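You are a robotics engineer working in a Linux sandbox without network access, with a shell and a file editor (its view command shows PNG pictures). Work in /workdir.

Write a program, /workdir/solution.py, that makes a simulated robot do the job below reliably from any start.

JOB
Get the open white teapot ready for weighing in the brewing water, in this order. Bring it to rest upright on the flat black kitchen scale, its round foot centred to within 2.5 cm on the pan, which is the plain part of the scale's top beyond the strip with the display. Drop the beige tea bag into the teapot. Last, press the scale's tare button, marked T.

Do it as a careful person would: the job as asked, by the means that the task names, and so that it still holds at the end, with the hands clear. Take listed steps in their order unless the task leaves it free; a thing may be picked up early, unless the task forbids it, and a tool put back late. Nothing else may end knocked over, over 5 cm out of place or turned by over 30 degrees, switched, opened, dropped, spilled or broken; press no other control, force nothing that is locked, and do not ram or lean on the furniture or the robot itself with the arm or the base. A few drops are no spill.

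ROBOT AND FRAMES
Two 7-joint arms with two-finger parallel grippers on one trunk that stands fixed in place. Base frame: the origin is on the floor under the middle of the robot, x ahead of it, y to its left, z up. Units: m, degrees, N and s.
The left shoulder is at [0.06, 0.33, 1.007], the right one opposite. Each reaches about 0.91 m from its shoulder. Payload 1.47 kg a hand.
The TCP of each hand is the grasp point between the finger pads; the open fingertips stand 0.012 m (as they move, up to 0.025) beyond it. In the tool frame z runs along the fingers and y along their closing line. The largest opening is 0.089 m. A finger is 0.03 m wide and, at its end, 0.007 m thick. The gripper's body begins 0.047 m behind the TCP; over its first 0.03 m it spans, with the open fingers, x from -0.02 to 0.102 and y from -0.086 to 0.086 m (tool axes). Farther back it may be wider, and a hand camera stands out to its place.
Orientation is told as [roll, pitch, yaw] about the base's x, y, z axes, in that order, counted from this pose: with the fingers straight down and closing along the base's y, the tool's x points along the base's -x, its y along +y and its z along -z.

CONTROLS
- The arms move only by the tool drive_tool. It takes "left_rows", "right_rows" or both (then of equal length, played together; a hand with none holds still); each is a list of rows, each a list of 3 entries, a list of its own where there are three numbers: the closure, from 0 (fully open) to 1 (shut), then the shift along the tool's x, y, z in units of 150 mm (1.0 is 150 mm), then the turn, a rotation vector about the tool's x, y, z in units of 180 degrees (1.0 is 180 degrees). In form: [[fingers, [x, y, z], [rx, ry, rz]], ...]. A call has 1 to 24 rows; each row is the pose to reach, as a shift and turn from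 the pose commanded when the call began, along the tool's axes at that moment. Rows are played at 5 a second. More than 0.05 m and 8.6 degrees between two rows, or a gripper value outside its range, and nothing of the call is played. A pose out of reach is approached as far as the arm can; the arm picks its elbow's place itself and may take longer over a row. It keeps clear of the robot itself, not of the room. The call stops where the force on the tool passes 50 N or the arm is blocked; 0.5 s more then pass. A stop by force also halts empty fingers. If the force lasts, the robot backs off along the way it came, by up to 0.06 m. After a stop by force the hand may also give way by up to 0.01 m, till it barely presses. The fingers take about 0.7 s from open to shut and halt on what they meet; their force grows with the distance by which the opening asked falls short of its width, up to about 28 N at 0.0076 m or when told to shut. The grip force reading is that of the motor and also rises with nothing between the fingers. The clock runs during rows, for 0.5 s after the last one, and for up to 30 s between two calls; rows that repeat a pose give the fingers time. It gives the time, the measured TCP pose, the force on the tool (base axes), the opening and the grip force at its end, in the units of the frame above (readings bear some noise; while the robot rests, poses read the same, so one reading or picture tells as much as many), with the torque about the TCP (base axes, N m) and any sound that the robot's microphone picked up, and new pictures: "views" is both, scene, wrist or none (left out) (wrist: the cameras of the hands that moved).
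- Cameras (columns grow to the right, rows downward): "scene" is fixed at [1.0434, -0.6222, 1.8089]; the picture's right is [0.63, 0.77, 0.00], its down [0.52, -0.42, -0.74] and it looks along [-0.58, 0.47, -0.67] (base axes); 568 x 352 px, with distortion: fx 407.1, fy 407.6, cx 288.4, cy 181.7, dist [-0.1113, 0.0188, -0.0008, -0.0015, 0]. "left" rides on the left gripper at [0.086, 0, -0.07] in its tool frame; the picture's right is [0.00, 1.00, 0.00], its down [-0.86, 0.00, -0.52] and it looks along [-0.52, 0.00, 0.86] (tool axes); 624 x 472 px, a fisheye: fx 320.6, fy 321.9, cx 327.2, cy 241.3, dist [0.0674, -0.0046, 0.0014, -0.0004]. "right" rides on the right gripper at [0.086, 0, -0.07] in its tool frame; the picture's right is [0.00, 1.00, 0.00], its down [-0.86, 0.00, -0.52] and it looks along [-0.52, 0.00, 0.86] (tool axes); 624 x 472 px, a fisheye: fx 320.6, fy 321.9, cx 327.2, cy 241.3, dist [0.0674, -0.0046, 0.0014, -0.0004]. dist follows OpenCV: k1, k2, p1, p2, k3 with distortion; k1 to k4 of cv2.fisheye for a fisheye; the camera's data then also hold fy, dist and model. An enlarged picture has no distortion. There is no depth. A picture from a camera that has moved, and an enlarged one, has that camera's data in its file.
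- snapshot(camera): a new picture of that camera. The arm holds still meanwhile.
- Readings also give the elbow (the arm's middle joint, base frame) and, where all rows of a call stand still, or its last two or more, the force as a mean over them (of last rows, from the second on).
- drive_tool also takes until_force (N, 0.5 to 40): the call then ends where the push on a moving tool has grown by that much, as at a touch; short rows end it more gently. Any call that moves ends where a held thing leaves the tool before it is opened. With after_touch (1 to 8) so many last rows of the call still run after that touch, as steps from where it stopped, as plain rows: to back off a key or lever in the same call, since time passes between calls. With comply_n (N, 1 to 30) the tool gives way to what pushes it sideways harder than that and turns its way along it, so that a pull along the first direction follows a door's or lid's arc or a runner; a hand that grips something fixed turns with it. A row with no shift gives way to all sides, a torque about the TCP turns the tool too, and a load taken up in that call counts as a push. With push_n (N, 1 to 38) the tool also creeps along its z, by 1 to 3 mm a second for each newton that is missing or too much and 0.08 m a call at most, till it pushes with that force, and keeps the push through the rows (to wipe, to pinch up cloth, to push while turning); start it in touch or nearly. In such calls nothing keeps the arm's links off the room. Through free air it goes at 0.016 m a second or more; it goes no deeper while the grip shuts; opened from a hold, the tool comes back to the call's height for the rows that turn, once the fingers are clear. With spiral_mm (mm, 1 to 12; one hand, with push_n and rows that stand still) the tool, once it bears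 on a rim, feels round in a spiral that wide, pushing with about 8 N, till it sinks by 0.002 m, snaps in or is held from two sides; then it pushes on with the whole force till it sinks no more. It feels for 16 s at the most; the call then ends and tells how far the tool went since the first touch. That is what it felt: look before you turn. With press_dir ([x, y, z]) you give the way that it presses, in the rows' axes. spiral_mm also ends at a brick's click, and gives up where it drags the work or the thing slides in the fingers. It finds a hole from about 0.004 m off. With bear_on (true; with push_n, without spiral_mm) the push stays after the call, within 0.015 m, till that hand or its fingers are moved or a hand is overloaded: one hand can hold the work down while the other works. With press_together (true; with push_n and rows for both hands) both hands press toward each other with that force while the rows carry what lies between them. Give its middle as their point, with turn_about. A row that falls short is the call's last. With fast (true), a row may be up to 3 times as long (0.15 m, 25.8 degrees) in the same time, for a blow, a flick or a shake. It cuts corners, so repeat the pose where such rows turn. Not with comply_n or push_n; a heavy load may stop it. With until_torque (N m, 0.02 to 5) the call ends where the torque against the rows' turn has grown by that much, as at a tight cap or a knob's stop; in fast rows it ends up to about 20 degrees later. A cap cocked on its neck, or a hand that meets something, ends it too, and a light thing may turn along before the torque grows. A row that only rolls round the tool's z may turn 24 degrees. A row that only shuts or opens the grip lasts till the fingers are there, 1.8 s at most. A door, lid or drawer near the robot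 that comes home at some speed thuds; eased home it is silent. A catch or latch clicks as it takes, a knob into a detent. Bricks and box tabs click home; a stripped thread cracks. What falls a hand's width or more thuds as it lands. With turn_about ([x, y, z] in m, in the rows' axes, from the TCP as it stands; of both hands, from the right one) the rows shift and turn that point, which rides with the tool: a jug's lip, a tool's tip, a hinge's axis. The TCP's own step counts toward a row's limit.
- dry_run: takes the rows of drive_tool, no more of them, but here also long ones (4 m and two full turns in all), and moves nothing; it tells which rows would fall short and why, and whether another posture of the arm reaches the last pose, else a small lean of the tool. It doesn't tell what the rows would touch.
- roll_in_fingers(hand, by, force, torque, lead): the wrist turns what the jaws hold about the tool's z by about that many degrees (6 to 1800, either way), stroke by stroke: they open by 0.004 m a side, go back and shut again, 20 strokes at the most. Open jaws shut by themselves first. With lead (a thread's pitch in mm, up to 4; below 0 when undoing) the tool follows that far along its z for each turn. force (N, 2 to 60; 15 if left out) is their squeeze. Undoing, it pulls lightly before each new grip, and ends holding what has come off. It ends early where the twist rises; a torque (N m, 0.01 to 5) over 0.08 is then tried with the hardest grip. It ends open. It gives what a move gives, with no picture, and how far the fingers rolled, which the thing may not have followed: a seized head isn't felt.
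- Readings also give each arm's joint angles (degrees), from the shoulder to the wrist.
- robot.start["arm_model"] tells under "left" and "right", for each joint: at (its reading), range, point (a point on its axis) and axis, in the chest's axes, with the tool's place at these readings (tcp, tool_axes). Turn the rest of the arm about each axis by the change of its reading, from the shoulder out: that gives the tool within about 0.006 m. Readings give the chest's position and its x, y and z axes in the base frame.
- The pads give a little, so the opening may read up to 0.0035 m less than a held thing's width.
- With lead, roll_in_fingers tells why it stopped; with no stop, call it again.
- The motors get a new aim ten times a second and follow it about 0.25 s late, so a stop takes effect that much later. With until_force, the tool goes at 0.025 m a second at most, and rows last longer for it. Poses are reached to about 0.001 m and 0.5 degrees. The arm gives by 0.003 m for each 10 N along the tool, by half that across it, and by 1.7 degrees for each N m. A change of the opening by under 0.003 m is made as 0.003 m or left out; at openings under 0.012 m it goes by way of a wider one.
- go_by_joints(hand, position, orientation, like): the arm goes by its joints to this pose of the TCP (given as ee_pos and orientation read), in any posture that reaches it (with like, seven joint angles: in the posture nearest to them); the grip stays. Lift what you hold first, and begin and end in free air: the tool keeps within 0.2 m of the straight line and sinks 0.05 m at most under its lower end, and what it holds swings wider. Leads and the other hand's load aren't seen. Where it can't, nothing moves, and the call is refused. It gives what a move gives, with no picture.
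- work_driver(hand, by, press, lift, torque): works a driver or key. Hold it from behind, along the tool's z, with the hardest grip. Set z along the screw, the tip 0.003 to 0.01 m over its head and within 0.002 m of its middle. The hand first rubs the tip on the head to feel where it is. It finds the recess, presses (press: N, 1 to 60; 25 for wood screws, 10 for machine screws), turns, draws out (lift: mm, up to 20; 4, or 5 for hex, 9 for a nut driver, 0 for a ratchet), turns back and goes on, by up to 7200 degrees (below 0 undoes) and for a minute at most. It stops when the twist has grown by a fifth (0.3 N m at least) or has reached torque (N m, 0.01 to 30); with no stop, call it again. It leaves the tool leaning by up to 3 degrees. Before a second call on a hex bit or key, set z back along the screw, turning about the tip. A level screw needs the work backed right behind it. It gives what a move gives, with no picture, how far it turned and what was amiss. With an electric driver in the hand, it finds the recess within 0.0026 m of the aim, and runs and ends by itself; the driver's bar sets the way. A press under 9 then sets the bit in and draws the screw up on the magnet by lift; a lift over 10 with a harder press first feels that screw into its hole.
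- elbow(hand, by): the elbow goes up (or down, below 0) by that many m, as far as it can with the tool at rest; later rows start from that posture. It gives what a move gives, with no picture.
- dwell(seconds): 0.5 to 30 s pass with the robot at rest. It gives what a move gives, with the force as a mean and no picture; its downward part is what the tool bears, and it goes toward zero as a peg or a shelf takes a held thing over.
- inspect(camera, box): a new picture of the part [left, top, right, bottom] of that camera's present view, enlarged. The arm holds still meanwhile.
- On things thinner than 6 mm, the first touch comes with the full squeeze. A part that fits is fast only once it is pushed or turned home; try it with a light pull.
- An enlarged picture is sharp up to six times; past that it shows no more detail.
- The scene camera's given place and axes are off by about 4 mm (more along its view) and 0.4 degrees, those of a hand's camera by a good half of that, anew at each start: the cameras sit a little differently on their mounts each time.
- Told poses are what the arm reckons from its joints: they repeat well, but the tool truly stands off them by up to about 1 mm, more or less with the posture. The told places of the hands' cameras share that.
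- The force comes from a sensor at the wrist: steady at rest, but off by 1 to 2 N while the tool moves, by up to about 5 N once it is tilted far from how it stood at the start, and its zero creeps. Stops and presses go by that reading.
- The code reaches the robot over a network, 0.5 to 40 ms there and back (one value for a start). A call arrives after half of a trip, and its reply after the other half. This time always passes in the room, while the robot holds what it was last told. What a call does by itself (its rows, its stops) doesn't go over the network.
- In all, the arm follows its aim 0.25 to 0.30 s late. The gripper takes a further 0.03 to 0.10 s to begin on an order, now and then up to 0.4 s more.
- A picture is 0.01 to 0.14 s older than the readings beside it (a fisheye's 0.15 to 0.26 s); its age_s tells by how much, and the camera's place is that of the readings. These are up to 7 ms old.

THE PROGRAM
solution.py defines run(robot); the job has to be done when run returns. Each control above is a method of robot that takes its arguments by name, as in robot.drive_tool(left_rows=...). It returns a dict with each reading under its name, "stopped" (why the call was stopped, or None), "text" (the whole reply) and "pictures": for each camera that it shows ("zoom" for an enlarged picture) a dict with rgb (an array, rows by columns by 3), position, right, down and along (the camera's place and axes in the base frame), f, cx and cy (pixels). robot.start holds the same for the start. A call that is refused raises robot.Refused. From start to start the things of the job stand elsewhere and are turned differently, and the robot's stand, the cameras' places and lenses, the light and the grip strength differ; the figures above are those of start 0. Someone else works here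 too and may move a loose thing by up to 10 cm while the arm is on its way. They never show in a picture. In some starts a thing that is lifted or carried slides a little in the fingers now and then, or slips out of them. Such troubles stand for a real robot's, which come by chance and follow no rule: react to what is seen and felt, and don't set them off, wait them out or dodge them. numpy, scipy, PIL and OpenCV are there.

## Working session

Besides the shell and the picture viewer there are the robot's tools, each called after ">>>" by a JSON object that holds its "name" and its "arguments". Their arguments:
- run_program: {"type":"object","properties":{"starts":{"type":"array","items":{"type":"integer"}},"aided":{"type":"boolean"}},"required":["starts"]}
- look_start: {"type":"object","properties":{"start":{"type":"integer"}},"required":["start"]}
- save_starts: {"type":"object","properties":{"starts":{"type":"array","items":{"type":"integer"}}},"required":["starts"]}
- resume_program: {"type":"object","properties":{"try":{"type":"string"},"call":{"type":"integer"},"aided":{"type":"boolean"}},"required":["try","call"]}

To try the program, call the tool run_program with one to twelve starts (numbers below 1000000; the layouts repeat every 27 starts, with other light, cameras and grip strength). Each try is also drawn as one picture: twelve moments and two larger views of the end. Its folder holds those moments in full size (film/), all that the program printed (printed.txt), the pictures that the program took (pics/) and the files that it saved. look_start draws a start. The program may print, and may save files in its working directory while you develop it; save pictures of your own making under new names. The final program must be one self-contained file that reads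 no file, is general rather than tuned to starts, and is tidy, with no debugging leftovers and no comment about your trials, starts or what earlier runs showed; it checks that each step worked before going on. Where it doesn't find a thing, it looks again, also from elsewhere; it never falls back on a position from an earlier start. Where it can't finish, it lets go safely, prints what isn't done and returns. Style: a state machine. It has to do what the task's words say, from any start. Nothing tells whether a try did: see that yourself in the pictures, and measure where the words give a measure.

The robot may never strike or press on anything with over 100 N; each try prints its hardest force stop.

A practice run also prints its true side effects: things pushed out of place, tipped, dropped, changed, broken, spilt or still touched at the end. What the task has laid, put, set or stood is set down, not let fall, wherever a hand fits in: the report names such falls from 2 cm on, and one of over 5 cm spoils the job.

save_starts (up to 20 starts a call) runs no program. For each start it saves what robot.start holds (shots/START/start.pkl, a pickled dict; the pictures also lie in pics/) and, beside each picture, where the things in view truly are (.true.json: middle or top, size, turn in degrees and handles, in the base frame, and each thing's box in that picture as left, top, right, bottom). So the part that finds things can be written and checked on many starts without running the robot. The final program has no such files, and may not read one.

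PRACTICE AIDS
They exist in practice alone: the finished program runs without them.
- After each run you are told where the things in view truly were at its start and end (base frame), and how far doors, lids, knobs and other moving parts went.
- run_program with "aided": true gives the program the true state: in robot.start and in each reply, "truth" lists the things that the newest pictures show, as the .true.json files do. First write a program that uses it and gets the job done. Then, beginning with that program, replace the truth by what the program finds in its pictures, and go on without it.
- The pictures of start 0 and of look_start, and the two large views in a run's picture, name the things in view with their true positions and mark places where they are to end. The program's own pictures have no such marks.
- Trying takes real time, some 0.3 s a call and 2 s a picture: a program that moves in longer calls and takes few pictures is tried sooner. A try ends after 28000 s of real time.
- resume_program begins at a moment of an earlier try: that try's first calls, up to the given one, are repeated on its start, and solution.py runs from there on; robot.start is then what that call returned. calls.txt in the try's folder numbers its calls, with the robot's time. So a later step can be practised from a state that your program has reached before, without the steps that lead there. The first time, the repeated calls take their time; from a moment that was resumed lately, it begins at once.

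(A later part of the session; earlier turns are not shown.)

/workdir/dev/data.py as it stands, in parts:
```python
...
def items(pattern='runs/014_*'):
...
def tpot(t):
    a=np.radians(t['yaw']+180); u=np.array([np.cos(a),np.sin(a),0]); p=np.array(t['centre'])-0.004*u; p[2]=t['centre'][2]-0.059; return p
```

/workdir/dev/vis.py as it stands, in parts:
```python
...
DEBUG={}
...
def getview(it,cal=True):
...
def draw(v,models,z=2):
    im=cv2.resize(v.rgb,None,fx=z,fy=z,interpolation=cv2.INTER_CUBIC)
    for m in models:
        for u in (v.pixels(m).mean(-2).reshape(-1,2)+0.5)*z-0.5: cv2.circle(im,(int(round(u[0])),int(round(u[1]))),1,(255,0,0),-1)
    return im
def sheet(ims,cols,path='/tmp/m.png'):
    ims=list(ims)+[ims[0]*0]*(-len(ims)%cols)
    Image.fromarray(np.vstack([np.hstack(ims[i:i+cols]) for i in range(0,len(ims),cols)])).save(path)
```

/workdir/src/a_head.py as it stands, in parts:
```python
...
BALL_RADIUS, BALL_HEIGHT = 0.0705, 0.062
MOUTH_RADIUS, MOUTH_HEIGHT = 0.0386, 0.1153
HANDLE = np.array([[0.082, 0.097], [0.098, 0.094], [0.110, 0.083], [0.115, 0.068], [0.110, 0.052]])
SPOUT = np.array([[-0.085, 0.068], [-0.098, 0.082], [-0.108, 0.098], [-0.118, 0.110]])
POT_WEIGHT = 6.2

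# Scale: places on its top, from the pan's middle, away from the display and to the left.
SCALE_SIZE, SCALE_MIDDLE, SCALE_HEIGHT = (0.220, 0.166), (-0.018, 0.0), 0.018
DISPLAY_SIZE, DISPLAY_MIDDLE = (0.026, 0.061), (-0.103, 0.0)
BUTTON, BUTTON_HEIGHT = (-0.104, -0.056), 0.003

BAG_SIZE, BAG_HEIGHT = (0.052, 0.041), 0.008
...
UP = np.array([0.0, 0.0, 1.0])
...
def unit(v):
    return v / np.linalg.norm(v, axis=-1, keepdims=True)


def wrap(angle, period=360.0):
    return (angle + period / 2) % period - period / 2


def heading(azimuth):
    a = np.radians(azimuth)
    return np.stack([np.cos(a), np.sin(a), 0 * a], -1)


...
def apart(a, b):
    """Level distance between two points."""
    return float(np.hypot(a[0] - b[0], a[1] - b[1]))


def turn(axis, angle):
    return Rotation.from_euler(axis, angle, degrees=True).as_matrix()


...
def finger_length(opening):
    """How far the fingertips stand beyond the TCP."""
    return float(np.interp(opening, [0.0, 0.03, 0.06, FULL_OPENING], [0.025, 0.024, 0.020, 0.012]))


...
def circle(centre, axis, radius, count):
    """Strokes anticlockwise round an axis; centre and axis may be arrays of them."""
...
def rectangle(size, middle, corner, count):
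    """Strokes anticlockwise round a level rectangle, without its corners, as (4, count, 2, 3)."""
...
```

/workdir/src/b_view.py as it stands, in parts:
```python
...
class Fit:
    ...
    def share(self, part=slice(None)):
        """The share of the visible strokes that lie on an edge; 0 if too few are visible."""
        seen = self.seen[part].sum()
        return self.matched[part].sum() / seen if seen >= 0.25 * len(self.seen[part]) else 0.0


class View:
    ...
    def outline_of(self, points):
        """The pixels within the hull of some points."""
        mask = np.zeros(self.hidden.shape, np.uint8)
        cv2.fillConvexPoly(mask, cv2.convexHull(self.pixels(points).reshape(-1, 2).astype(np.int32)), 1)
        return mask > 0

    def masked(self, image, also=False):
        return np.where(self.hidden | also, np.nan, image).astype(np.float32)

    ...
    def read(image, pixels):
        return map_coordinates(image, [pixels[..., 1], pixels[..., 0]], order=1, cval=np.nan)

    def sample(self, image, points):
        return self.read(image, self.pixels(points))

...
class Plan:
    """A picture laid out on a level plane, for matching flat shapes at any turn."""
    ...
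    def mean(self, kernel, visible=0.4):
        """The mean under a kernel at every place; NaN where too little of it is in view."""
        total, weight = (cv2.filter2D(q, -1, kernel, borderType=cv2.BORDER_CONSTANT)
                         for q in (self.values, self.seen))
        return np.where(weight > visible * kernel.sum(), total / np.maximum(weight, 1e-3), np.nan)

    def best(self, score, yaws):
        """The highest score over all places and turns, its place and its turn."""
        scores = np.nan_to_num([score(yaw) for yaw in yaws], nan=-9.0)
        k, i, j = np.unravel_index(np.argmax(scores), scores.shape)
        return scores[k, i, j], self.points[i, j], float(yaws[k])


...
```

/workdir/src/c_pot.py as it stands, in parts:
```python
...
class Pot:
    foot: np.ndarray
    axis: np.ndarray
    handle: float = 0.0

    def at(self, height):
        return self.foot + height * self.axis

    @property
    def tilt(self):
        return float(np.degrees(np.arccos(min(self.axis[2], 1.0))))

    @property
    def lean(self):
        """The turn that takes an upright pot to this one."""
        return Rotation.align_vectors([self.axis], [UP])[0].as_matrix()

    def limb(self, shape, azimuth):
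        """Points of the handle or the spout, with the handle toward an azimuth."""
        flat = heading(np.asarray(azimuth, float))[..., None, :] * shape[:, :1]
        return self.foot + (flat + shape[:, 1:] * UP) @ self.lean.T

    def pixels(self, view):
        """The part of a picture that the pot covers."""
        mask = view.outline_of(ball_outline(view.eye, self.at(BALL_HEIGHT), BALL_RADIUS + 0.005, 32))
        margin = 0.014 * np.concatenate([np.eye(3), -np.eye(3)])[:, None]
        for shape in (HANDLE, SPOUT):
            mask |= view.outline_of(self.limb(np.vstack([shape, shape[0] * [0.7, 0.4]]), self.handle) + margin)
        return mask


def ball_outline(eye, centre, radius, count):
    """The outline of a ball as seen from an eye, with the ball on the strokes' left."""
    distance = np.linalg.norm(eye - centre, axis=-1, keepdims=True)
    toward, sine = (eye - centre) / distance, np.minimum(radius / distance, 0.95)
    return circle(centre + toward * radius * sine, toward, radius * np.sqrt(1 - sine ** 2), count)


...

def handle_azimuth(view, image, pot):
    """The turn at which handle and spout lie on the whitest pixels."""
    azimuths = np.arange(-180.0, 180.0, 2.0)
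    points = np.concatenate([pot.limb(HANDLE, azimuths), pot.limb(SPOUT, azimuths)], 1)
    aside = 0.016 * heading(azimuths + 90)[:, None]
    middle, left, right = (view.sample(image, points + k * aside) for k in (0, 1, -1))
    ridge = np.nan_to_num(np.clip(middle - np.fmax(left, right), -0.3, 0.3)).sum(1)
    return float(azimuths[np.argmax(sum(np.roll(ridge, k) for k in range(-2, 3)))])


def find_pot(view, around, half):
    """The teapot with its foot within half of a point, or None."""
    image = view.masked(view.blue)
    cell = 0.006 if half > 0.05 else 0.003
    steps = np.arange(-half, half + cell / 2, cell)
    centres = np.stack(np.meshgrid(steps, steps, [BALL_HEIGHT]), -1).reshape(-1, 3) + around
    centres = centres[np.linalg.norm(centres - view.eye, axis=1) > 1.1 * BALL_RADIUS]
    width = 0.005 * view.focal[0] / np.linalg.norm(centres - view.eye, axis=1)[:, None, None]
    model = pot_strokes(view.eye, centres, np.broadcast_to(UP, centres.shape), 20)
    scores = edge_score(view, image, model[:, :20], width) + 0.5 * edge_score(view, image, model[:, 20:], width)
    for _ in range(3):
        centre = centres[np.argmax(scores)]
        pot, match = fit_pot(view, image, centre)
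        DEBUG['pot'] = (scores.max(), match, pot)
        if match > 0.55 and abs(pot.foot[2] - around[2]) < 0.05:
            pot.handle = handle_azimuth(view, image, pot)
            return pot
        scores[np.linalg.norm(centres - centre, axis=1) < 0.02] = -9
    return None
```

View /tmp/m.png

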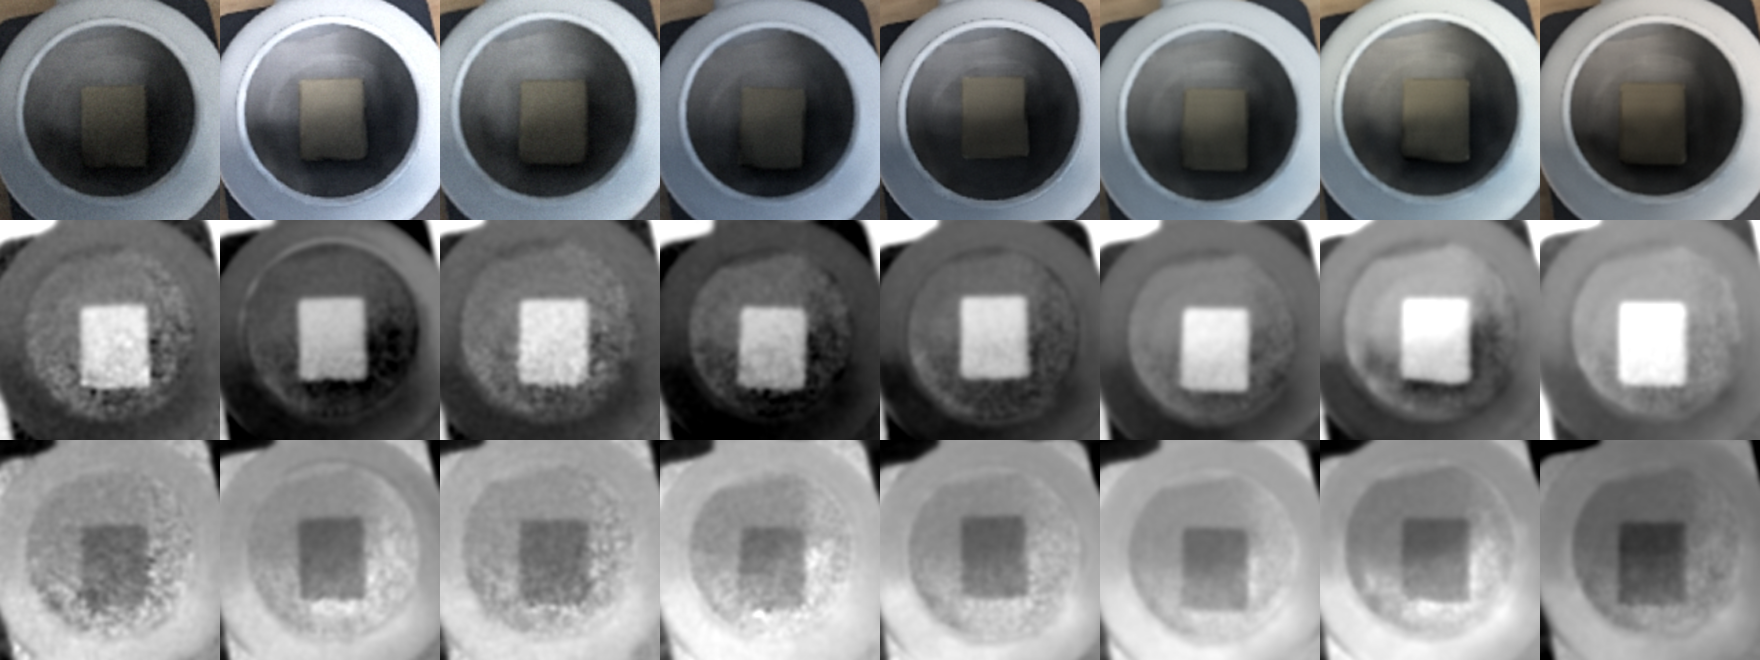

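```bash
cd /workdir && python - <<'EOF'
s=open('src/a_head.py').read()
s=s.replace("SCALE_SIZE, SCALE_MIDDLE, SCALE_HEIGHT = (0.220, 0.166), (-0.018, 0.0), 0.018","SCALE_SIZE, SCALE_MIDDLE, SCALE_HEIGHT = (0.217, 0.167), (-0.018, 0.0), 0.018")
s=s.replace("BUTTON, BUTTON_HEIGHT = (-0.104, -0.056), 0.003","BUTTON = (-0.104, -0.0555, 0.003)")
s=s.replace("DISPLAY_SIZE, DISPLAY_MIDDLE = (0.026, 0.061), (-0.103, 0.0)","DISPLAY_SIZE, DISPLAY_MIDDLE = (0.026, 0.062), (-0.103, 0.0)")
s=s.replace("SPOUT = np.array([[-0.085, 0.068], [-0.098, 0.082], [-0.108, 0.098], [-0.118, 0.110]])\n","")
s=s.replace("HANDLE = np.array([[0.082, 0.097], [0.098, 0.094], [0.110, 0.083], [0.115, 0.068], [0.110, 0.052]])",
"# Handle and spout, as (radius, height), are alike enough to be treated as one pair of limbs.\nLIMB = np.array([[0.082, 0.095], [0.095, 0.094], [0.106, 0.088], [0.112, 0.078]])\nLIMB_HULL = np.array([[0.06, 0.02], [0.095, 0.035], [0.115, 0.06], [0.125, 0.115], [0.06, 0.1]])")
open('src/a_head.py','w').write(s)
s=open('src/c_pot.py').read()
s=s.replace("    handle: float = 0.0\n","    yaw: float = 0.0\n")
i=s.index("    def limb("); j=s.index("def ball_outline")
s=s[:i]+'''    def limb(self, shape, azimuth):
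        """Points of a limb that stands out toward an azimuth, or toward each of several."""
        flat = heading(np.asarray(azimuth, float))[..., None, :] * shape[:, :1]
        return self.foot + (flat + shape[:, 1:] * UP) @ self.lean.T

    def pixels(self, view):
        """The part of a picture that the pot may cover."""
        mask = view.outline_of(ball_outline(view.eye, self.at(BALL_HEIGHT), BALL_RADIUS + 0.004, 32))
        margin = 0.012 * np.concatenate([np.eye(3), -np.eye(3)])[:, None]
        for azimuth in (self.yaw, self.yaw + 180):
            mask |= view.outline_of(self.limb(LIMB_HULL, azimuth) + margin)
        return mask


'''+s[j:]
i=s.index("def handle_azimuth"); j=s.index("def find_pot")
s=s[:i]+'''def pot_yaw(view, image, pot):
    """The line through handle and spout: where both lie on the whitest pixels."""
    azimuths = np.arange(0.0, 360.0, 2.0)
    points, aside = pot.limb(LIMB, azimuths), 0.02 * heading(azimuths + 90)[:, None]
    middle, left, right = (view.sample(image, points + k * aside) for k in (0, 1, -1))
    ridge = np.nan_to_num(np.clip(middle - np.fmax(left, right), -0.3, 0.3)).sum(1).reshape(2, -1).sum(0)
    return wrap(float(azimuths[np.argmax(sum(np.roll(ridge, k) for k in range(-2, 3)))]), 180.0)


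'''+s[j:]
s=s.replace("pot.handle = handle_azimuth(view, image, pot)","pot.yaw = pot_yaw(view, image, pot)")
open('src/c_pot.py','w').write(s)
EOF
cat > src/d_scale.py <<'EOF'


# ---------------------------------------------------------------- the scale

@dataclass
class Scale:
    pan: np.ndarray
    yaw: float

    def at(self, local):
        return self.pan + np.asarray(local, float) @ turn("z", self.yaw).T

    def clearance(self, point):
        """Level distance of a point from the scale's outline; below 0 over the scale."""
        local = np.abs(((point - self.pan) @ turn("z", self.yaw))[:2] - SCALE_MIDDLE) - np.array(SCALE_SIZE) / 2
        return float(np.linalg.norm(np.maximum(local, 0)) + min(local.max(), 0))

    @property
    def worktop(self):
        return self.pan[2] - SCALE_HEIGHT


SCALE_OUTLINE = rectangle(SCALE_SIZE, SCALE_MIDDLE, 0.02, 14).reshape(-1, 2, 3)[:, ::-1]
DISPLAY_OUTLINE = rectangle(DISPLAY_SIZE, DISPLAY_MIDDLE, 0.003, 5).reshape(-1, 2, 3)


def find_scale(view, around, half, pot=None, height_slack=0.001):
    """The scale with its pan within half of a point, or None: a dark plate with a bright display."""
    image = view.masked(view.green, pot.pixels(view) if pot else False)
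    plan = Plan(view, image, around, half + 0.17, 0.004)
    near = np.abs(plan.points - around).max(-1) <= half

    def score(yaw):
        plate = [plan.box(yaw, SCALE_SIZE, SCALE_MIDDLE, grow, 0.18) for grow in (-0.025, -0.004, 0.004, 0.016)]
        display = [plan.box(yaw, DISPLAY_SIZE, DISPLAY_MIDDLE, grow, 0.18) for grow in (-0.001, 0.003, 0.009)]
        dark = plan.mean((plate[1] - plate[0]) * (1 - display[1]), 0.25)
        outline = plan.mean(plate[3] - plate[2], 0.25) - dark
        lit = plan.mean(display[0], 0.15) - np.maximum(plan.mean(display[2] - display[1], 0.15), dark)
        return np.where(near, outline + lit + np.minimum(outline, lit), np.nan)

    quality, pan, yaw = plan.best(score, np.arange(-180, 180, 6))
    model = np.concatenate([SCALE_OUTLINE, DISPLAY_OUTLINE])
    reach = max(5.0, 0.012 * view.focal[0] / np.linalg.norm(pan - view.eye))
    fit = view.fit(image, lambda v: Scale(v[:3], v[3]).at(model), np.r_[pan, yaw],
                   [0.01, 0.01, height_slack, 5.0], (reach, reach / 2, max(2.5, reach / 4)), 0.2)
    scale = Scale(fit.values[:3], float(fit.values[3]))
    DEBUG['scale'] = (quality, fit.share(), scale)
    return scale if quality > 1.0 and fit.share() > 0.6 else None


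def shows_weight(view, scale, pot):
    """Whether the display bears digits at its ends, which "0 g" leaves blank; None if they are hidden."""
    image = view.masked(view.green, pot.pixels(view))
    x, y = np.meshgrid(np.linspace(-0.007, 0.007, 15), np.linspace(0.016, 0.026, 15))
    ends = [view.sample(image, scale.at(np.stack([x + DISPLAY_MIDDLE[0], side * y, 0 * x], -1))) for side in (1, -1)]
    ink = [np.nanpercentile(end, 90) - np.nanpercentile(end, 10) for end in ends if np.isfinite(end).mean() > 0.7]
    DEBUG['ink'] = ink
    return max(ink) > 0.25 if ink else None


def wood_colour(view, scale):
    """The log colour of the worktop round the scale."""
    ring = scale.at(rectangle(np.add(SCALE_SIZE, 0.06), SCALE_MIDDLE, 0.0, 30) - SCALE_HEIGHT * UP)
    colours = np.stack([view.sample(view.masked(c), ring).ravel() for c in (view.red, view.green, view.blue)], 1)
    colours = colours[np.isfinite(colours).all(1)]
    warmth = colours[:, 0] - colours[:, 2]
    return np.median(colours[warmth > np.percentile(warmth, 25)], 0)


# ---------------------------------------------------------------- the tea bag

@dataclass
class Bag:
    middle: np.ndarray
    yaw: float


BAG_OUTLINE = rectangle(BAG_SIZE, (0.0, 0.0), 0.005, 10).reshape(-1, 2, 3)


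def beige(view, wood):
    """How like the bag each pixel is, from 0 to 1: less orange than the worktop, yet not white or black."""
    red = cv2.GaussianBlur(view.red - view.green, (0, 0), 1.0) - (wood[0] - wood[1])
    blue = cv2.GaussianBlur(view.blue - view.green, (0, 0), 1.0) - (wood[2] - wood[1])
    hue = np.clip((-red - 0.03) / 0.06, 0, 1) * np.clip((red + 0.28) / 0.05, 0, 1)
    return hue * np.clip((0.02 - 0.9 * red - blue) / 0.04 + 0.5, 0, 1) * np.clip((view.green - wood[1] + 1.1) / 0.3, 0, 1)


def find_bag(view, wood, around, half):
    """The tea bag lying flat within half of a point on its top, or None."""
    likeness = beige(view, wood)
    plan = Plan(view, view.masked(likeness), around, half + 0.04, 0.003 if half > 0.1 else 0.002)

    def score(yaw):
        inner, edge, outer = (plan.box(yaw, BAG_SIZE, (0, 0), grow, 0.05) for grow in (-0.002, 0.003, 0.012))
        return plan.mean(inner, 0.6) - 1.5 * plan.mean(outer - edge)

    quality, middle, yaw = plan.best(score, np.arange(-90, 90, 10))
    reach = max(4.0, 0.006 * view.focal[0] / np.linalg.norm(middle - view.eye))
    fit = view.fit(view.masked(np.log(likeness + 0.5)), lambda v: np.r_[v[:2], middle[2]] + BAG_OUTLINE @ turn("z", v[2]).T,
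                   np.r_[middle[:2], yaw], [0.005, 0.005, 10.0], (reach, reach, max(3.0, reach * 0.6)), 0.15)
    bag = Bag(np.r_[fit.values[:2], middle[2]], wrap(float(fit.values[2]), 180.0))
    DEBUG['bag'] = (quality, fit.share(), bag)
    return bag if quality > 0.45 and fit.share() > 0.5 else None


def bag_between(view, wood, tcp, axes, opening):
    """Whether the bag fills the gap between the fingertips."""
    y, x = np.meshgrid(np.linspace(-0.3, 0.3, 9) * opening, np.linspace(-0.018, 0.012, 15))
    gap = tcp + np.stack([x, y, finger_length(opening) - 0.004 + 0 * x], -1) @ axes.T
    DEBUG['held'] = np.nanmean(view.sample(beige(view, wood), gap))
    return DEBUG['held'] > 0.3


def bag_inside(view, pot):
    """Whether a yellowish patch shows through the pot's mouth."""
    mouth = view.outline_of(circle(pot.at(MOUTH_HEIGHT), pot.axis, [MOUTH_RADIUS - 0.003], 24)) & ~view.hidden
    yellow = cv2.GaussianBlur(view.green - view.blue, (0, 0), 2.0)
    DEBUG['inside'] = (yellow[mouth] > np.percentile(yellow[mouth], 55) + 0.06).mean()
    return DEBUG['inside'] > 0.04
EOF
cat > /tmp/t7.py <<'EOF'
exec(open('/workdir/dev/vis.py').read())
W={}
for it in items(sys.argv[1]):
    T=it['T']; v=getview(it); k=(it['run'],it['cam'])
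    if 'teapot' not in T or 'kitchen scale pan' not in T: continue
    tp=tpot(T['teapot']); pan=np.array(T['kitchen scale pan']['top']); survey=it['n'] in (4,5)
    if len(sys.argv)>2 and not survey: continue
    t0=time.time(); pot=find_pot(v,np.array([0.7,0.0,0.91]) if survey else tp,0.4 if survey else 0.02); t1=time.time()
    sc=find_scale(v,np.array([0.7,0.1,0.92]) if survey else pan,0.3 if survey else 0.12,pot or Pot(tp,UP,0.0),0.03 if survey else 0.001); t2=time.time(); q,m,s=DEBUG['scale']
    line=f"{it['run'][9:]} {it['n']} {it['cam'][0]} pot {np.round((pot.foot-tp)*1000).astype(int) if pot else '-'} {pot and round(pot.tilt)} {pot and round(pot.yaw)} scale {sc is not None} {q:.2f} {m:.2f} {np.round((s.pan-pan)*1000).astype(int)} {s.yaw:.1f}"
    if sc and survey: W[k]=wood_colour(v,sc)
    if sc and pot: line+=f" w {shows_weight(v,sc,pot)} {np.round(DEBUG['ink'],2)}"
    if k in W and 'tea bag' in T:
        b=np.array(T['tea bag']['centre']); bg=find_bag(v,W[k],np.array([0.7,0.15,0.918]) if survey else np.r_[b[:2],0.918],0.35 if survey else 0.12); q,m,s=DEBUG['bag']
        line+=f" bag {bg is not None} {q:.2f} {m:.2f}"+(f" {np.round((s.middle-b)*1000).astype(int)[:2]} {s.yaw:.0f}" if bg else '')
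        if 0.03<v.w<0.06: bag_between(v,W[k],v.p,v.R,v.w); line+=f" held {DEBUG['held']:.2f}"
    if pot and np.linalg.norm(v.eye-tp)<0.45 and apart(v.eye,tp)<0.1: bag_inside(v,pot); line+=f" in {DEBUG['inside']:.2f}"
    print(line, f"t {t1-t0:.1f} {t2-t1:.1f} {time.time()-t2:.1f}" if survey else '')
EOF
python /tmp/t7.py 'runs/014_start6' ; python /tmp/t7.py 'runs/014_*' s
```

```text
6 4 l pot [-1  4 -2] 1 2 scale True 2.75 1.00 [-2  3  0] -1.8 w False [0.04 0.03] bag True 0.77 0.70 [-4 -3] 21 t 0.4 1.4 0.3
6 5 r pot [ 0  2 -2] 1 0 scale True 2.54 0.97 [-3 -3  2] -2.5 w False [0.19 0.02] bag True 0.50 0.75 [6 1] -71 t 0.3 1.4 0.3
6 7 r pot [-3 -5 -2] 2 0 scale True 2.47 0.97 [-2 -4  0] -2.7 w False [0.13 0.09] bag False 0.40 0.75 
6 9 l pot [ 4  2 -1] 1 0 scale True 2.65 0.91 [ 6 -8  0] -7.4 w False [0.05] bag False -9.00 0.00 
6 10 l pot [ 1  3 -2] 1 -4 scale False -0.11 0.08 [64 41  0] 152.5 bag False -9.00 0.00 in 0.00 
6 12 l pot [0 4 3] 2 62 scale False -9.00 0.00 [-290 -290    0] -180.0 bag False -9.00 0.00 in 0.06 
6 14 l pot - None None scale False -9.00 0.00 [-290 -290    0] -180.0 bag False -9.00 0.00 
6 16 l pot - None None scale False -9.00 0.00 [-290 -290    0] -180.0 bag False -9.00 0.00 
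6 17 l pot - None None scale False 1.22 0.20 [  93 -114    0] 70.0 bag False -9.00 0.00 
6 19 l pot - None None scale False 0.61 0.15 [ 101 -118    0] -156.8 bag False 0.00 0.00 
6 21 r pot [-8 -6 -7] 9 -2 scale True 2.08 0.88 [ -6 -25   0] -2.8 w True [0.3 0.6] bag True 0.46 0.68 [ 37 -56] 73 
6 22 l pot - None None scale False 0.63 0.19 [  30 -115    0] -159.2 bag False 0.00 0.00 
6 24 l pot - None None scale False 0.56 0.08 [ 105 -114    0] -158.4 bag False 0.18 0.38 
6 25 l pot [ 0  4 -1] 1 -4 scale True 2.08 1.00 [-2  3  1] -2.2 w None [] bag False 0.42 0.46 in 0.00 
6 27 l pot [0 4 3] 1 -2 scale True 2.78 1.00 [-2  3  4] -2.4 w True [1.12] bag False 0.30 0.75 
6 29 l pot [-1  0 -2] 1 0 scale True 2.82 1.00 [-2  1  0] -1.3 w True [0.83] bag True 0.52 0.67 [-43 -84] 27 in 0.00 
6 31 l pot [-6  4 -5] 1 0 scale True 3.05 0.79 [-7 11  0] -0.8 w True [0.7  0.59] bag True 0.87 0.78 [-8  3] 19 
6 32 l pot - None None scale True 2.73 1.00 [ 3 16 -1] -1.6 bag True 0.57 0.80 [3 0] 20 
6 33 l pot - None None scale False 1.22 0.21 [-125   70    0] -145.4 bag True 0.51 1.00 [ 1 -1] 20 
6 34 l pot - None None scale False 0.89 0.21 [104 110   4] -15.4 bag True 0.66 1.00 [0 0] 21 
6 37 l pot - None None scale False 1.13 0.10 [-116   72    0] -133.3 bag True 0.69 0.57 [-26  -7] 7 
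6 38 l pot - None None scale False 1.57 0.18 [5 7 0] -91.2 bag False 0.36 0.53 held 1.00 
6 41 l pot - None None scale False 1.06 0.21 [ -5 126   0] -167.9 bag False 0.21 0.26 held 1.00 
6 42 l pot - None None scale False 1.07 0.30 [-2 88  0] -79.7 bag False 0.31 0.50 held 1.00 
6 44 l pot [-3 -1 -2] 1 -2 scale False 1.01 0.26 [-14 124   0] -168.5 bag False 0.48 0.28 held 0.16 in 0.24 
6 45 l pot [-1  0 -4] 0 -2 scale True 2.11 1.00 [-3  1  0] -2.3 w True [0.91] bag True 0.85 0.75 [ 9 -2] 83 in 0.26 
6 46 l pot [-2  1 -2] 0 0 scale True 2.61 1.00 [-3  3  0] -1.7 w True [0.72] bag False 0.30 0.40 
6 47 r pot [ 0 -1 -1] 0 -2 scale True 2.70 1.00 [-2 -1  1] -2.3 w True [0.96] bag False 0.39 0.55 
6 49 r pot [-1 -1 -2] 0 -2 scale True 1.55 1.00 [-2 -1  0] -2.0 w True [1.4] bag False 0.38 0.45 
6 50 r pot - None None scale False 1.23 0.20 [-38   5 -15] -25.9 bag False 0.38 0.50 
6 51 r pot - None None scale True 1.53 0.90 [ 3  4 21] -2.3 bag False 0.34 0.47 
6 53 r pot [-1 -1  0] 0 -2 scale True 1.54 1.00 [-2 -1  0] -1.9 w True [1.44] bag False 0.36 0.68 
6 54 r pot [-4 -2 -4] 0 -2 scale True 2.69 1.00 [-6 -2  1] -2.2 w False [0.04] bag False 0.36 0.53 
6 55 r pot [-4  0 -4] 2 42 scale True 2.72 0.88 [-7  0  0] -2.2 w False [0.08 0.06] bag False 0.36 0.50 
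6 56 r pot [-4 -7 -1] 2 -2 scale True 2.59 0.82 [ -3 -14   1] -3.7 w True [0.54 1.19] bag True 0.46 0.78 [-127  129] -84 
10 4 l pot [2 4 0] 1 2 scale True 2.58 1.00 [-1  2  3] -1.5 w False [0.03 0.05] bag True 0.91 0.85 [-2  0] 19 t 0.4 1.5 0.4
10 5 r pot [ 0  2 -3] 1 0 scale True 2.53 0.96 [-4 -6  2] -2.9 w False [0.21 0.06] bag True 0.69 0.82 [-6 -7] 20 t 0.4 1.6 0.4
11 4 l pot [-1  3 -2] 1 2 scale True 2.67 1.00 [-3  2  1] -1.7 w False [0.02 0.03] bag True 0.87 1.00 [-4 -1] 19 t 0.4 1.5 0.4
11 5 r pot [ 2  1 -3] 1 0 scale True 2.68 0.99 [-1 -4  1] -2.8 w False [0.18 0.05] bag True 0.66 0.97 [-1 -6] 20 t 0.4 1.6 0.4
4 4 l pot [ 2  9 -1] 3 -48 scale True 2.55 1.00 [-1  5  3] -1.6 w False [0.03 0.07] bag True 0.79 0.65 [-2  1] 20 t 0.4 1.6 0.4
4 5 r pot [ 2  2 -2] 1 0 scale True 2.63 1.00 [-4 -1  3] -2.1 w False [0.14 0.04] bag True 0.70 0.72 [-5 -2] 20 t 0.4 1.5 0.4
5 4 l pot [ 1  3 -1] 1 2 scale True 2.58 1.00 [-2  1  1] -1.6 w False [0.03 0.05] bag True 0.88 0.69 [-3 -2] 21 t 0.4 1.5 0.4
5 5 r pot [ 2  1 -2] 0 0 scale True 2.51 0.99 [-1 -5  3] -2.4 w False [0.13 0.05] bag True 0.60 0.75 [ 9 -1] -71 t 0.4 1.6 0.4
6 4 l pot [-1  4 -2] 1 2 scale True 2.75 1.00 [-2  3  0] -1.8 w False [0.04 0.03] bag True 0.77 0.70 [-4 -3] 21 t 0.4 1.4 0.3
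6 5 r pot [ 0  2 -2] 1 0 scale True 2.54 0.97 [-3 -3  2] -2.5 w False [0.19 0.02] bag True 0.50 0.75 [6 1] -71 t 0.3 1.4 0.3
7 4 l pot [ 1 10 -2] 3 -58 scale True 2.55 1.00 [-2  5  1] -1.5 w False [0.01 0.06] bag True 0.94 0.82 [-4  1] 20 t 0.3 1.4 0.4
7 5 r pot [ 1 -1 -2] 1 0 scale True 2.51 0.99 [-5 -5  1] -2.3 w False [0.24 0.05] bag True 0.49 1.00 [-7 -8] 19 t 0.4 1.5 0.3
8 4 l pot [1 4 1] 1 2 scale True 2.55 1.00 [0 3 4] -1.6 w False [0.02 0.06] bag True 0.91 1.00 [0 0] 20 t 0.4 1.4 0.3
8 5 r pot [3 1 0] 1 0 scale True 2.67 1.00 [ 0 -3  6] -2.5 w False [0.07 0.03] bag True 0.59 0.88 [2 2] 19 t 0.4 1.5 0.3
9 4 l pot [0 0 3] 1 2 scale True 2.57 0.96 [-1  0  5] -1.9 w False [0.02 0.07] bag True 0.66 0.65 [-1 -3] 19 t 0.4 1.4 0.3
9 5 r pot [ 1  2 -2] 1 0 scale True 2.74 0.98 [-2 -2  1] -2.1 w False [0.1  0.02] bag True 0.57 0.75 [5 0] -69 t 0.4 1.5 0.3
```

```bash
cd /workdir && cat > /tmp/t8.py <<'EOF'
exec(open('/workdir/dev/vis.py').read())
A=[];B=[];W={}
for it in items():
    if (it['run'][9:],it['n']) not in (('6',4),('6',29),('6',32),('9',4)): continue
    v=getview(it); k=(it['run'],it['cam'])
    if it['n']==4: W[k]=wood_colour(v,find_scale(v,np.array([0.7,0.1,0.92]),0.3,None,0.03))
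    A.append(v.rgb[:380]); B.append(np.repeat((beige(v,W[k])*255).astype(np.uint8)[:380,:,None],3,2))
sheet([cv2.resize(a,None,fx=0.7,fy=0.7,interpolation=cv2.INTER_AREA) for a in A+B],4)
EOF
python /tmp/t8.py
```

```text
(no output)
```

View /tmp/m.png

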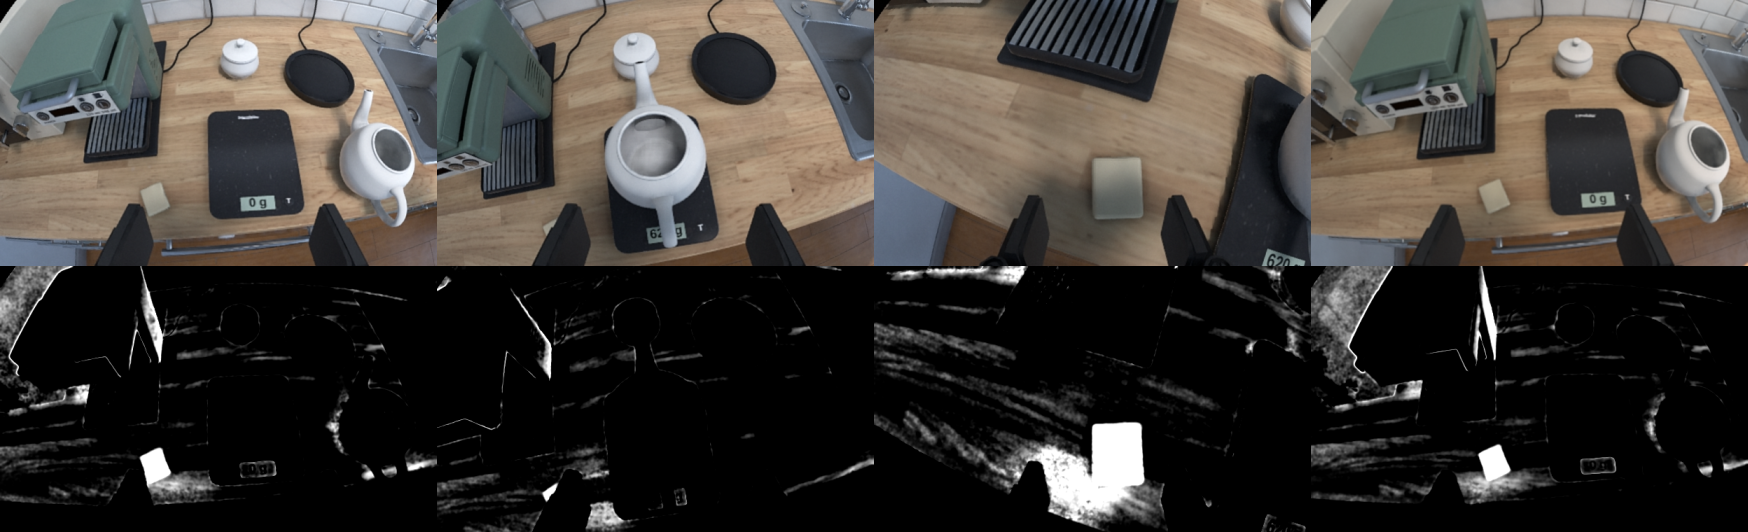

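```bash
cd /workdir && python - <<'EOF'
s=open('src/d_scale.py').read()
i=s.index("def beige("); j=s.index("def bag_between")
s=s[:i]+'''def beige(view, wood):
    """How like the bag each pixel is, about 0 to 1: less orange than the worktop, yet not white, green or black."""
    red = cv2.GaussianBlur(view.red - view.green, (0, 0), 0.8) - (wood[0] - wood[1])
    blue = cv2.GaussianBlur(view.blue - view.green, (0, 0), 0.8) - (wood[2] - wood[1])
    light = view.green - wood[1]
    likeness = np.clip((0.15 * light - red) / 0.15, 0, 1.2)
    for gate in ((red + 0.26) / 0.05, (0.05 - 0.85 * red - blue) / 0.04, (light + 1.1) / 0.3):
        likeness = likeness * np.clip(gate, 0, 1)
    return likeness


def find_bag(view, wood, around, half, pot=None):
    """The tea bag lying flat within half of a point on its top, or None."""
    likeness = view.masked(beige(view, wood), pot.pixels(view) if pot else False)
    plan = Plan(view, likeness, around, half + 0.04, 0.003 if half > 0.1 else 0.002)
    length, width = BAG_SIZE
    sides = [((0.007, width), (k * (length / 2 + 0.009), 0)) for k in (1, -1)]
    sides += [((length, 0.007), (0, k * (width / 2 + 0.009))) for k in (1, -1)]

    def score(yaw):
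        beside = np.array([plan.mean(plan.box(yaw, size, middle, 0, 0.05), 0.3) for size, middle in sides])
        inner = plan.mean(plan.box(yaw, BAG_SIZE, (0, 0), -0.002, 0.05), 0.6)
        return inner - 0.6 * np.fmax.reduce(beside) - 0.1 * np.nan_to_num(beside, nan=0.3).sum(0)

    quality, middle, yaw = plan.best(score, np.arange(-90, 90, 10))
    reach = max(4.0, 0.006 * view.focal[0] / np.linalg.norm(middle - view.eye))

    def outline(v):
        """The top's edge on the far sides and the bottom's on the near ones."""
        edges = BAG_OUTLINE @ turn("z", v[2]).T + np.r_[v[:2], middle[2]]
        outward = unit(np.cross(edges[:, 1] - edges[:, 0], UP))
        near = ((view.eye - edges[:, 0]) * outward).sum(-1) > 0
        return edges - np.where(near, 0.8, 0.15)[:, None, None] * BAG_HEIGHT * UP

    fits = [view.fit(np.log(likeness + 0.6), outline, np.r_[middle[:2], yaw + quarter], [0.005, 0.005, 10.0],
                     (reach, reach, max(2.5, reach * 0.5)), 0.12) for quarter in (0, 90)]
    fit = max(fits, key=Fit.share)
    bag = Bag(np.r_[fit.values[:2], middle[2]], wrap(float(fit.values[2]), 180.0))
    DEBUG['bag'] = (quality, fit.share(), bag)
    return bag if quality > 0.25 and fit.share() > 0.7 else None


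'''+s[j:]
open('src/d_scale.py','w').write(s)
EOF
cat > /tmp/t9.py <<'EOF'
exec(open('/workdir/dev/vis.py').read())
W={}; good=[]; bad=[]
for it in items(sys.argv[1]):
    T=it['T']; k=(it['run'],it['cam'])
    if 'teapot' not in T or 'tea bag' not in T: continue
    v=getview(it); tp=tpot(T['teapot']); b=np.array(T['tea bag']['centre'])
    if it['n'] in (4,5): W[k]=wood_colour(v,find_scale(v,np.array([0.7,0.1,0.92]),0.3,None,0.03))
    if v.p[2]<0.99 and v.w<0.06 or b[2]>0.95: continue
    bg=find_bag(v,W[k],np.array([0.7,0.2,0.918]),0.3,Pot(tp,UP,0.0)); q,m,s=DEBUG['bag']
    if apart(s.middle,b)<0.025 and b[2]<0.92: good.append((round(q,2),round(m,2),it['run'][9:],it['n'],it['cam'][0],np.round((s.middle-b)*1000)[:2].astype(int).tolist(),round(s.yaw)))
    else: bad.append((round(q,2),round(m,2),it['run'][9:],it['n'],np.round(s.middle,2).tolist()))
print(len(good),len(bad))
for g in sorted(good,key=lambda g:g[0]*g[1])[:22]: print('good',*g)
for g in sorted(bad,key=lambda g:-g[0]*g[1])[:10]: print('bad',*g)
print('wrong yaw',[g for g in good if abs(g[-1]-20)>6])
EOF
python /tmp/t9.py 'runs/014_*'
```

```text
97 169
good 0.33 0.6 11 37 l [-1, 4] 22
good 0.34 0.6 8 37 l [2, -3] 19
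good 0.43 0.52 6 37 l [-1, 4] 24
good 0.47 0.48 4 62 l [-1, 3] 27
good 0.46 0.52 7 62 l [-3, -12] -72
good 0.39 0.68 10 37 l [1, -2] 19
good 0.58 0.5 5 25 l [-18, -9] 23
good 0.6 0.52 5 37 l [1, -1] 17
good 0.54 0.65 7 50 l [-14, -3] 18
good 0.63 0.62 9 37 l [-4, -12] -73
good 0.46 0.98 10 34 l [0, -1] 21
good 0.46 1.0 7 10 r [0, 15] 24
good 0.48 0.98 11 34 l [0, -1] 21
good 0.5 0.98 6 34 l [0, -1] 21
good 0.5 1.0 7 45 r [-3, -6] 21
good 0.54 0.98 11 33 l [0, -1] 21
good 0.54 1.0 11 26 l [-7, 5] -68
good 0.54 1.0 8 34 l [0, 0] 21
good 0.55 1.0 7 32 r [-2, -7] 20
good 0.58 1.0 10 33 l [-1, 0] 20
good 0.58 1.0 7 5 r [-4, -2] 20
good 0.7 0.85 9 33 l [1, -4] 23
bad 0.67 1.0 4 10 [0.66, 0.34, 0.92]
bad 0.77 0.77 10 29 [0.53, -0.12, 0.92]
bad 0.81 0.65 4 71 [0.45, -0.15, 0.92]
bad 0.65 0.81 11 54 [1.04, 0.19, 0.92]
bad 0.53 0.81 10 54 [0.55, -0.01, 0.92]
bad 0.54 0.71 10 46 [0.42, -0.13, 0.92]
bad 0.56 0.6 11 56 [0.96, 0.19, 0.92]
bad 0.5 0.59 10 47 [0.55, -0.02, 0.92]
bad 0.28 1.0 5 44 [0.7, 0.52, 0.92]
bad 0.35 0.75 10 45 [0.57, -0.12, 0.92]
wrong yaw [(np.float32(0.65), np.float64(1.0), '10', 26, 'l', [-7, 3], -70), (np.float32(0.54), np.float64(1.0), '11', 26, 'l', [-7, 5], -68), (np.float32(0.47), np.float64(0.48), '4', 62, 'l', [-1, 3], 27), (np.float32(0.46), np.float64(0.52), '7', 62, 'l', [-3, -12], -72), (np.float32(0.77), np.float64(1.0), '8', 21, 'r', [6, 9], -73), (np.float32(0.82), np.float64(1.0), '8', 25, 'l', [-6, 4], -71), (np.float32(0.63), np.float64(0.62), '9', 37, 'l', [-4, -12], -73)]
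```

```bash
cd /workdir && cat > /tmp/t8.py <<'EOF'
exec(open('/workdir/dev/vis.py').read())
A=[];B=[];W={}
for it in items():
    k=(it['run'],it['cam'])
    if it['run'][9:] not in('10','4','11','5'): continue
    if it['n'] in(4,5): v=getview(it); W[k]=wood_colour(v,find_scale(v,np.array([0.7,0.1,0.92]),0.3,None,0.03))
    if (it['run'][9:],it['n']) not in (('10',29),('4',71),('11',54),('10',54),('11',56),('10',46),('5',44)): continue
    v=getview(it); find_bag(v,W[k],np.array([0.7,0.2,0.918]),0.3,Pot(tpot(it['T']['teapot']),UP,0.0)); s=DEBUG['bag'][2]
    im=draw(v,[BAG_OUTLINE@turn('z',s.yaw).T+s.middle],1); c=v.pixels(s.middle).astype(int)
    cut=lambda a:np.pad(a,((80,80),(80,80),(0,0)))[c[1]:c[1]+160,c[0]:c[0]+160]
    A.append(cut(im)); B.append(cut(np.repeat(np.clip(beige(v,W[k])*210,0,255).astype(np.uint8)[...,None],3,2)))
sheet([cv2.resize(a,None,fx=1.3,fy=1.3) for a in A+B],len(A))
EOF
python /tmp/t8.py
```

```text
(no output)
```

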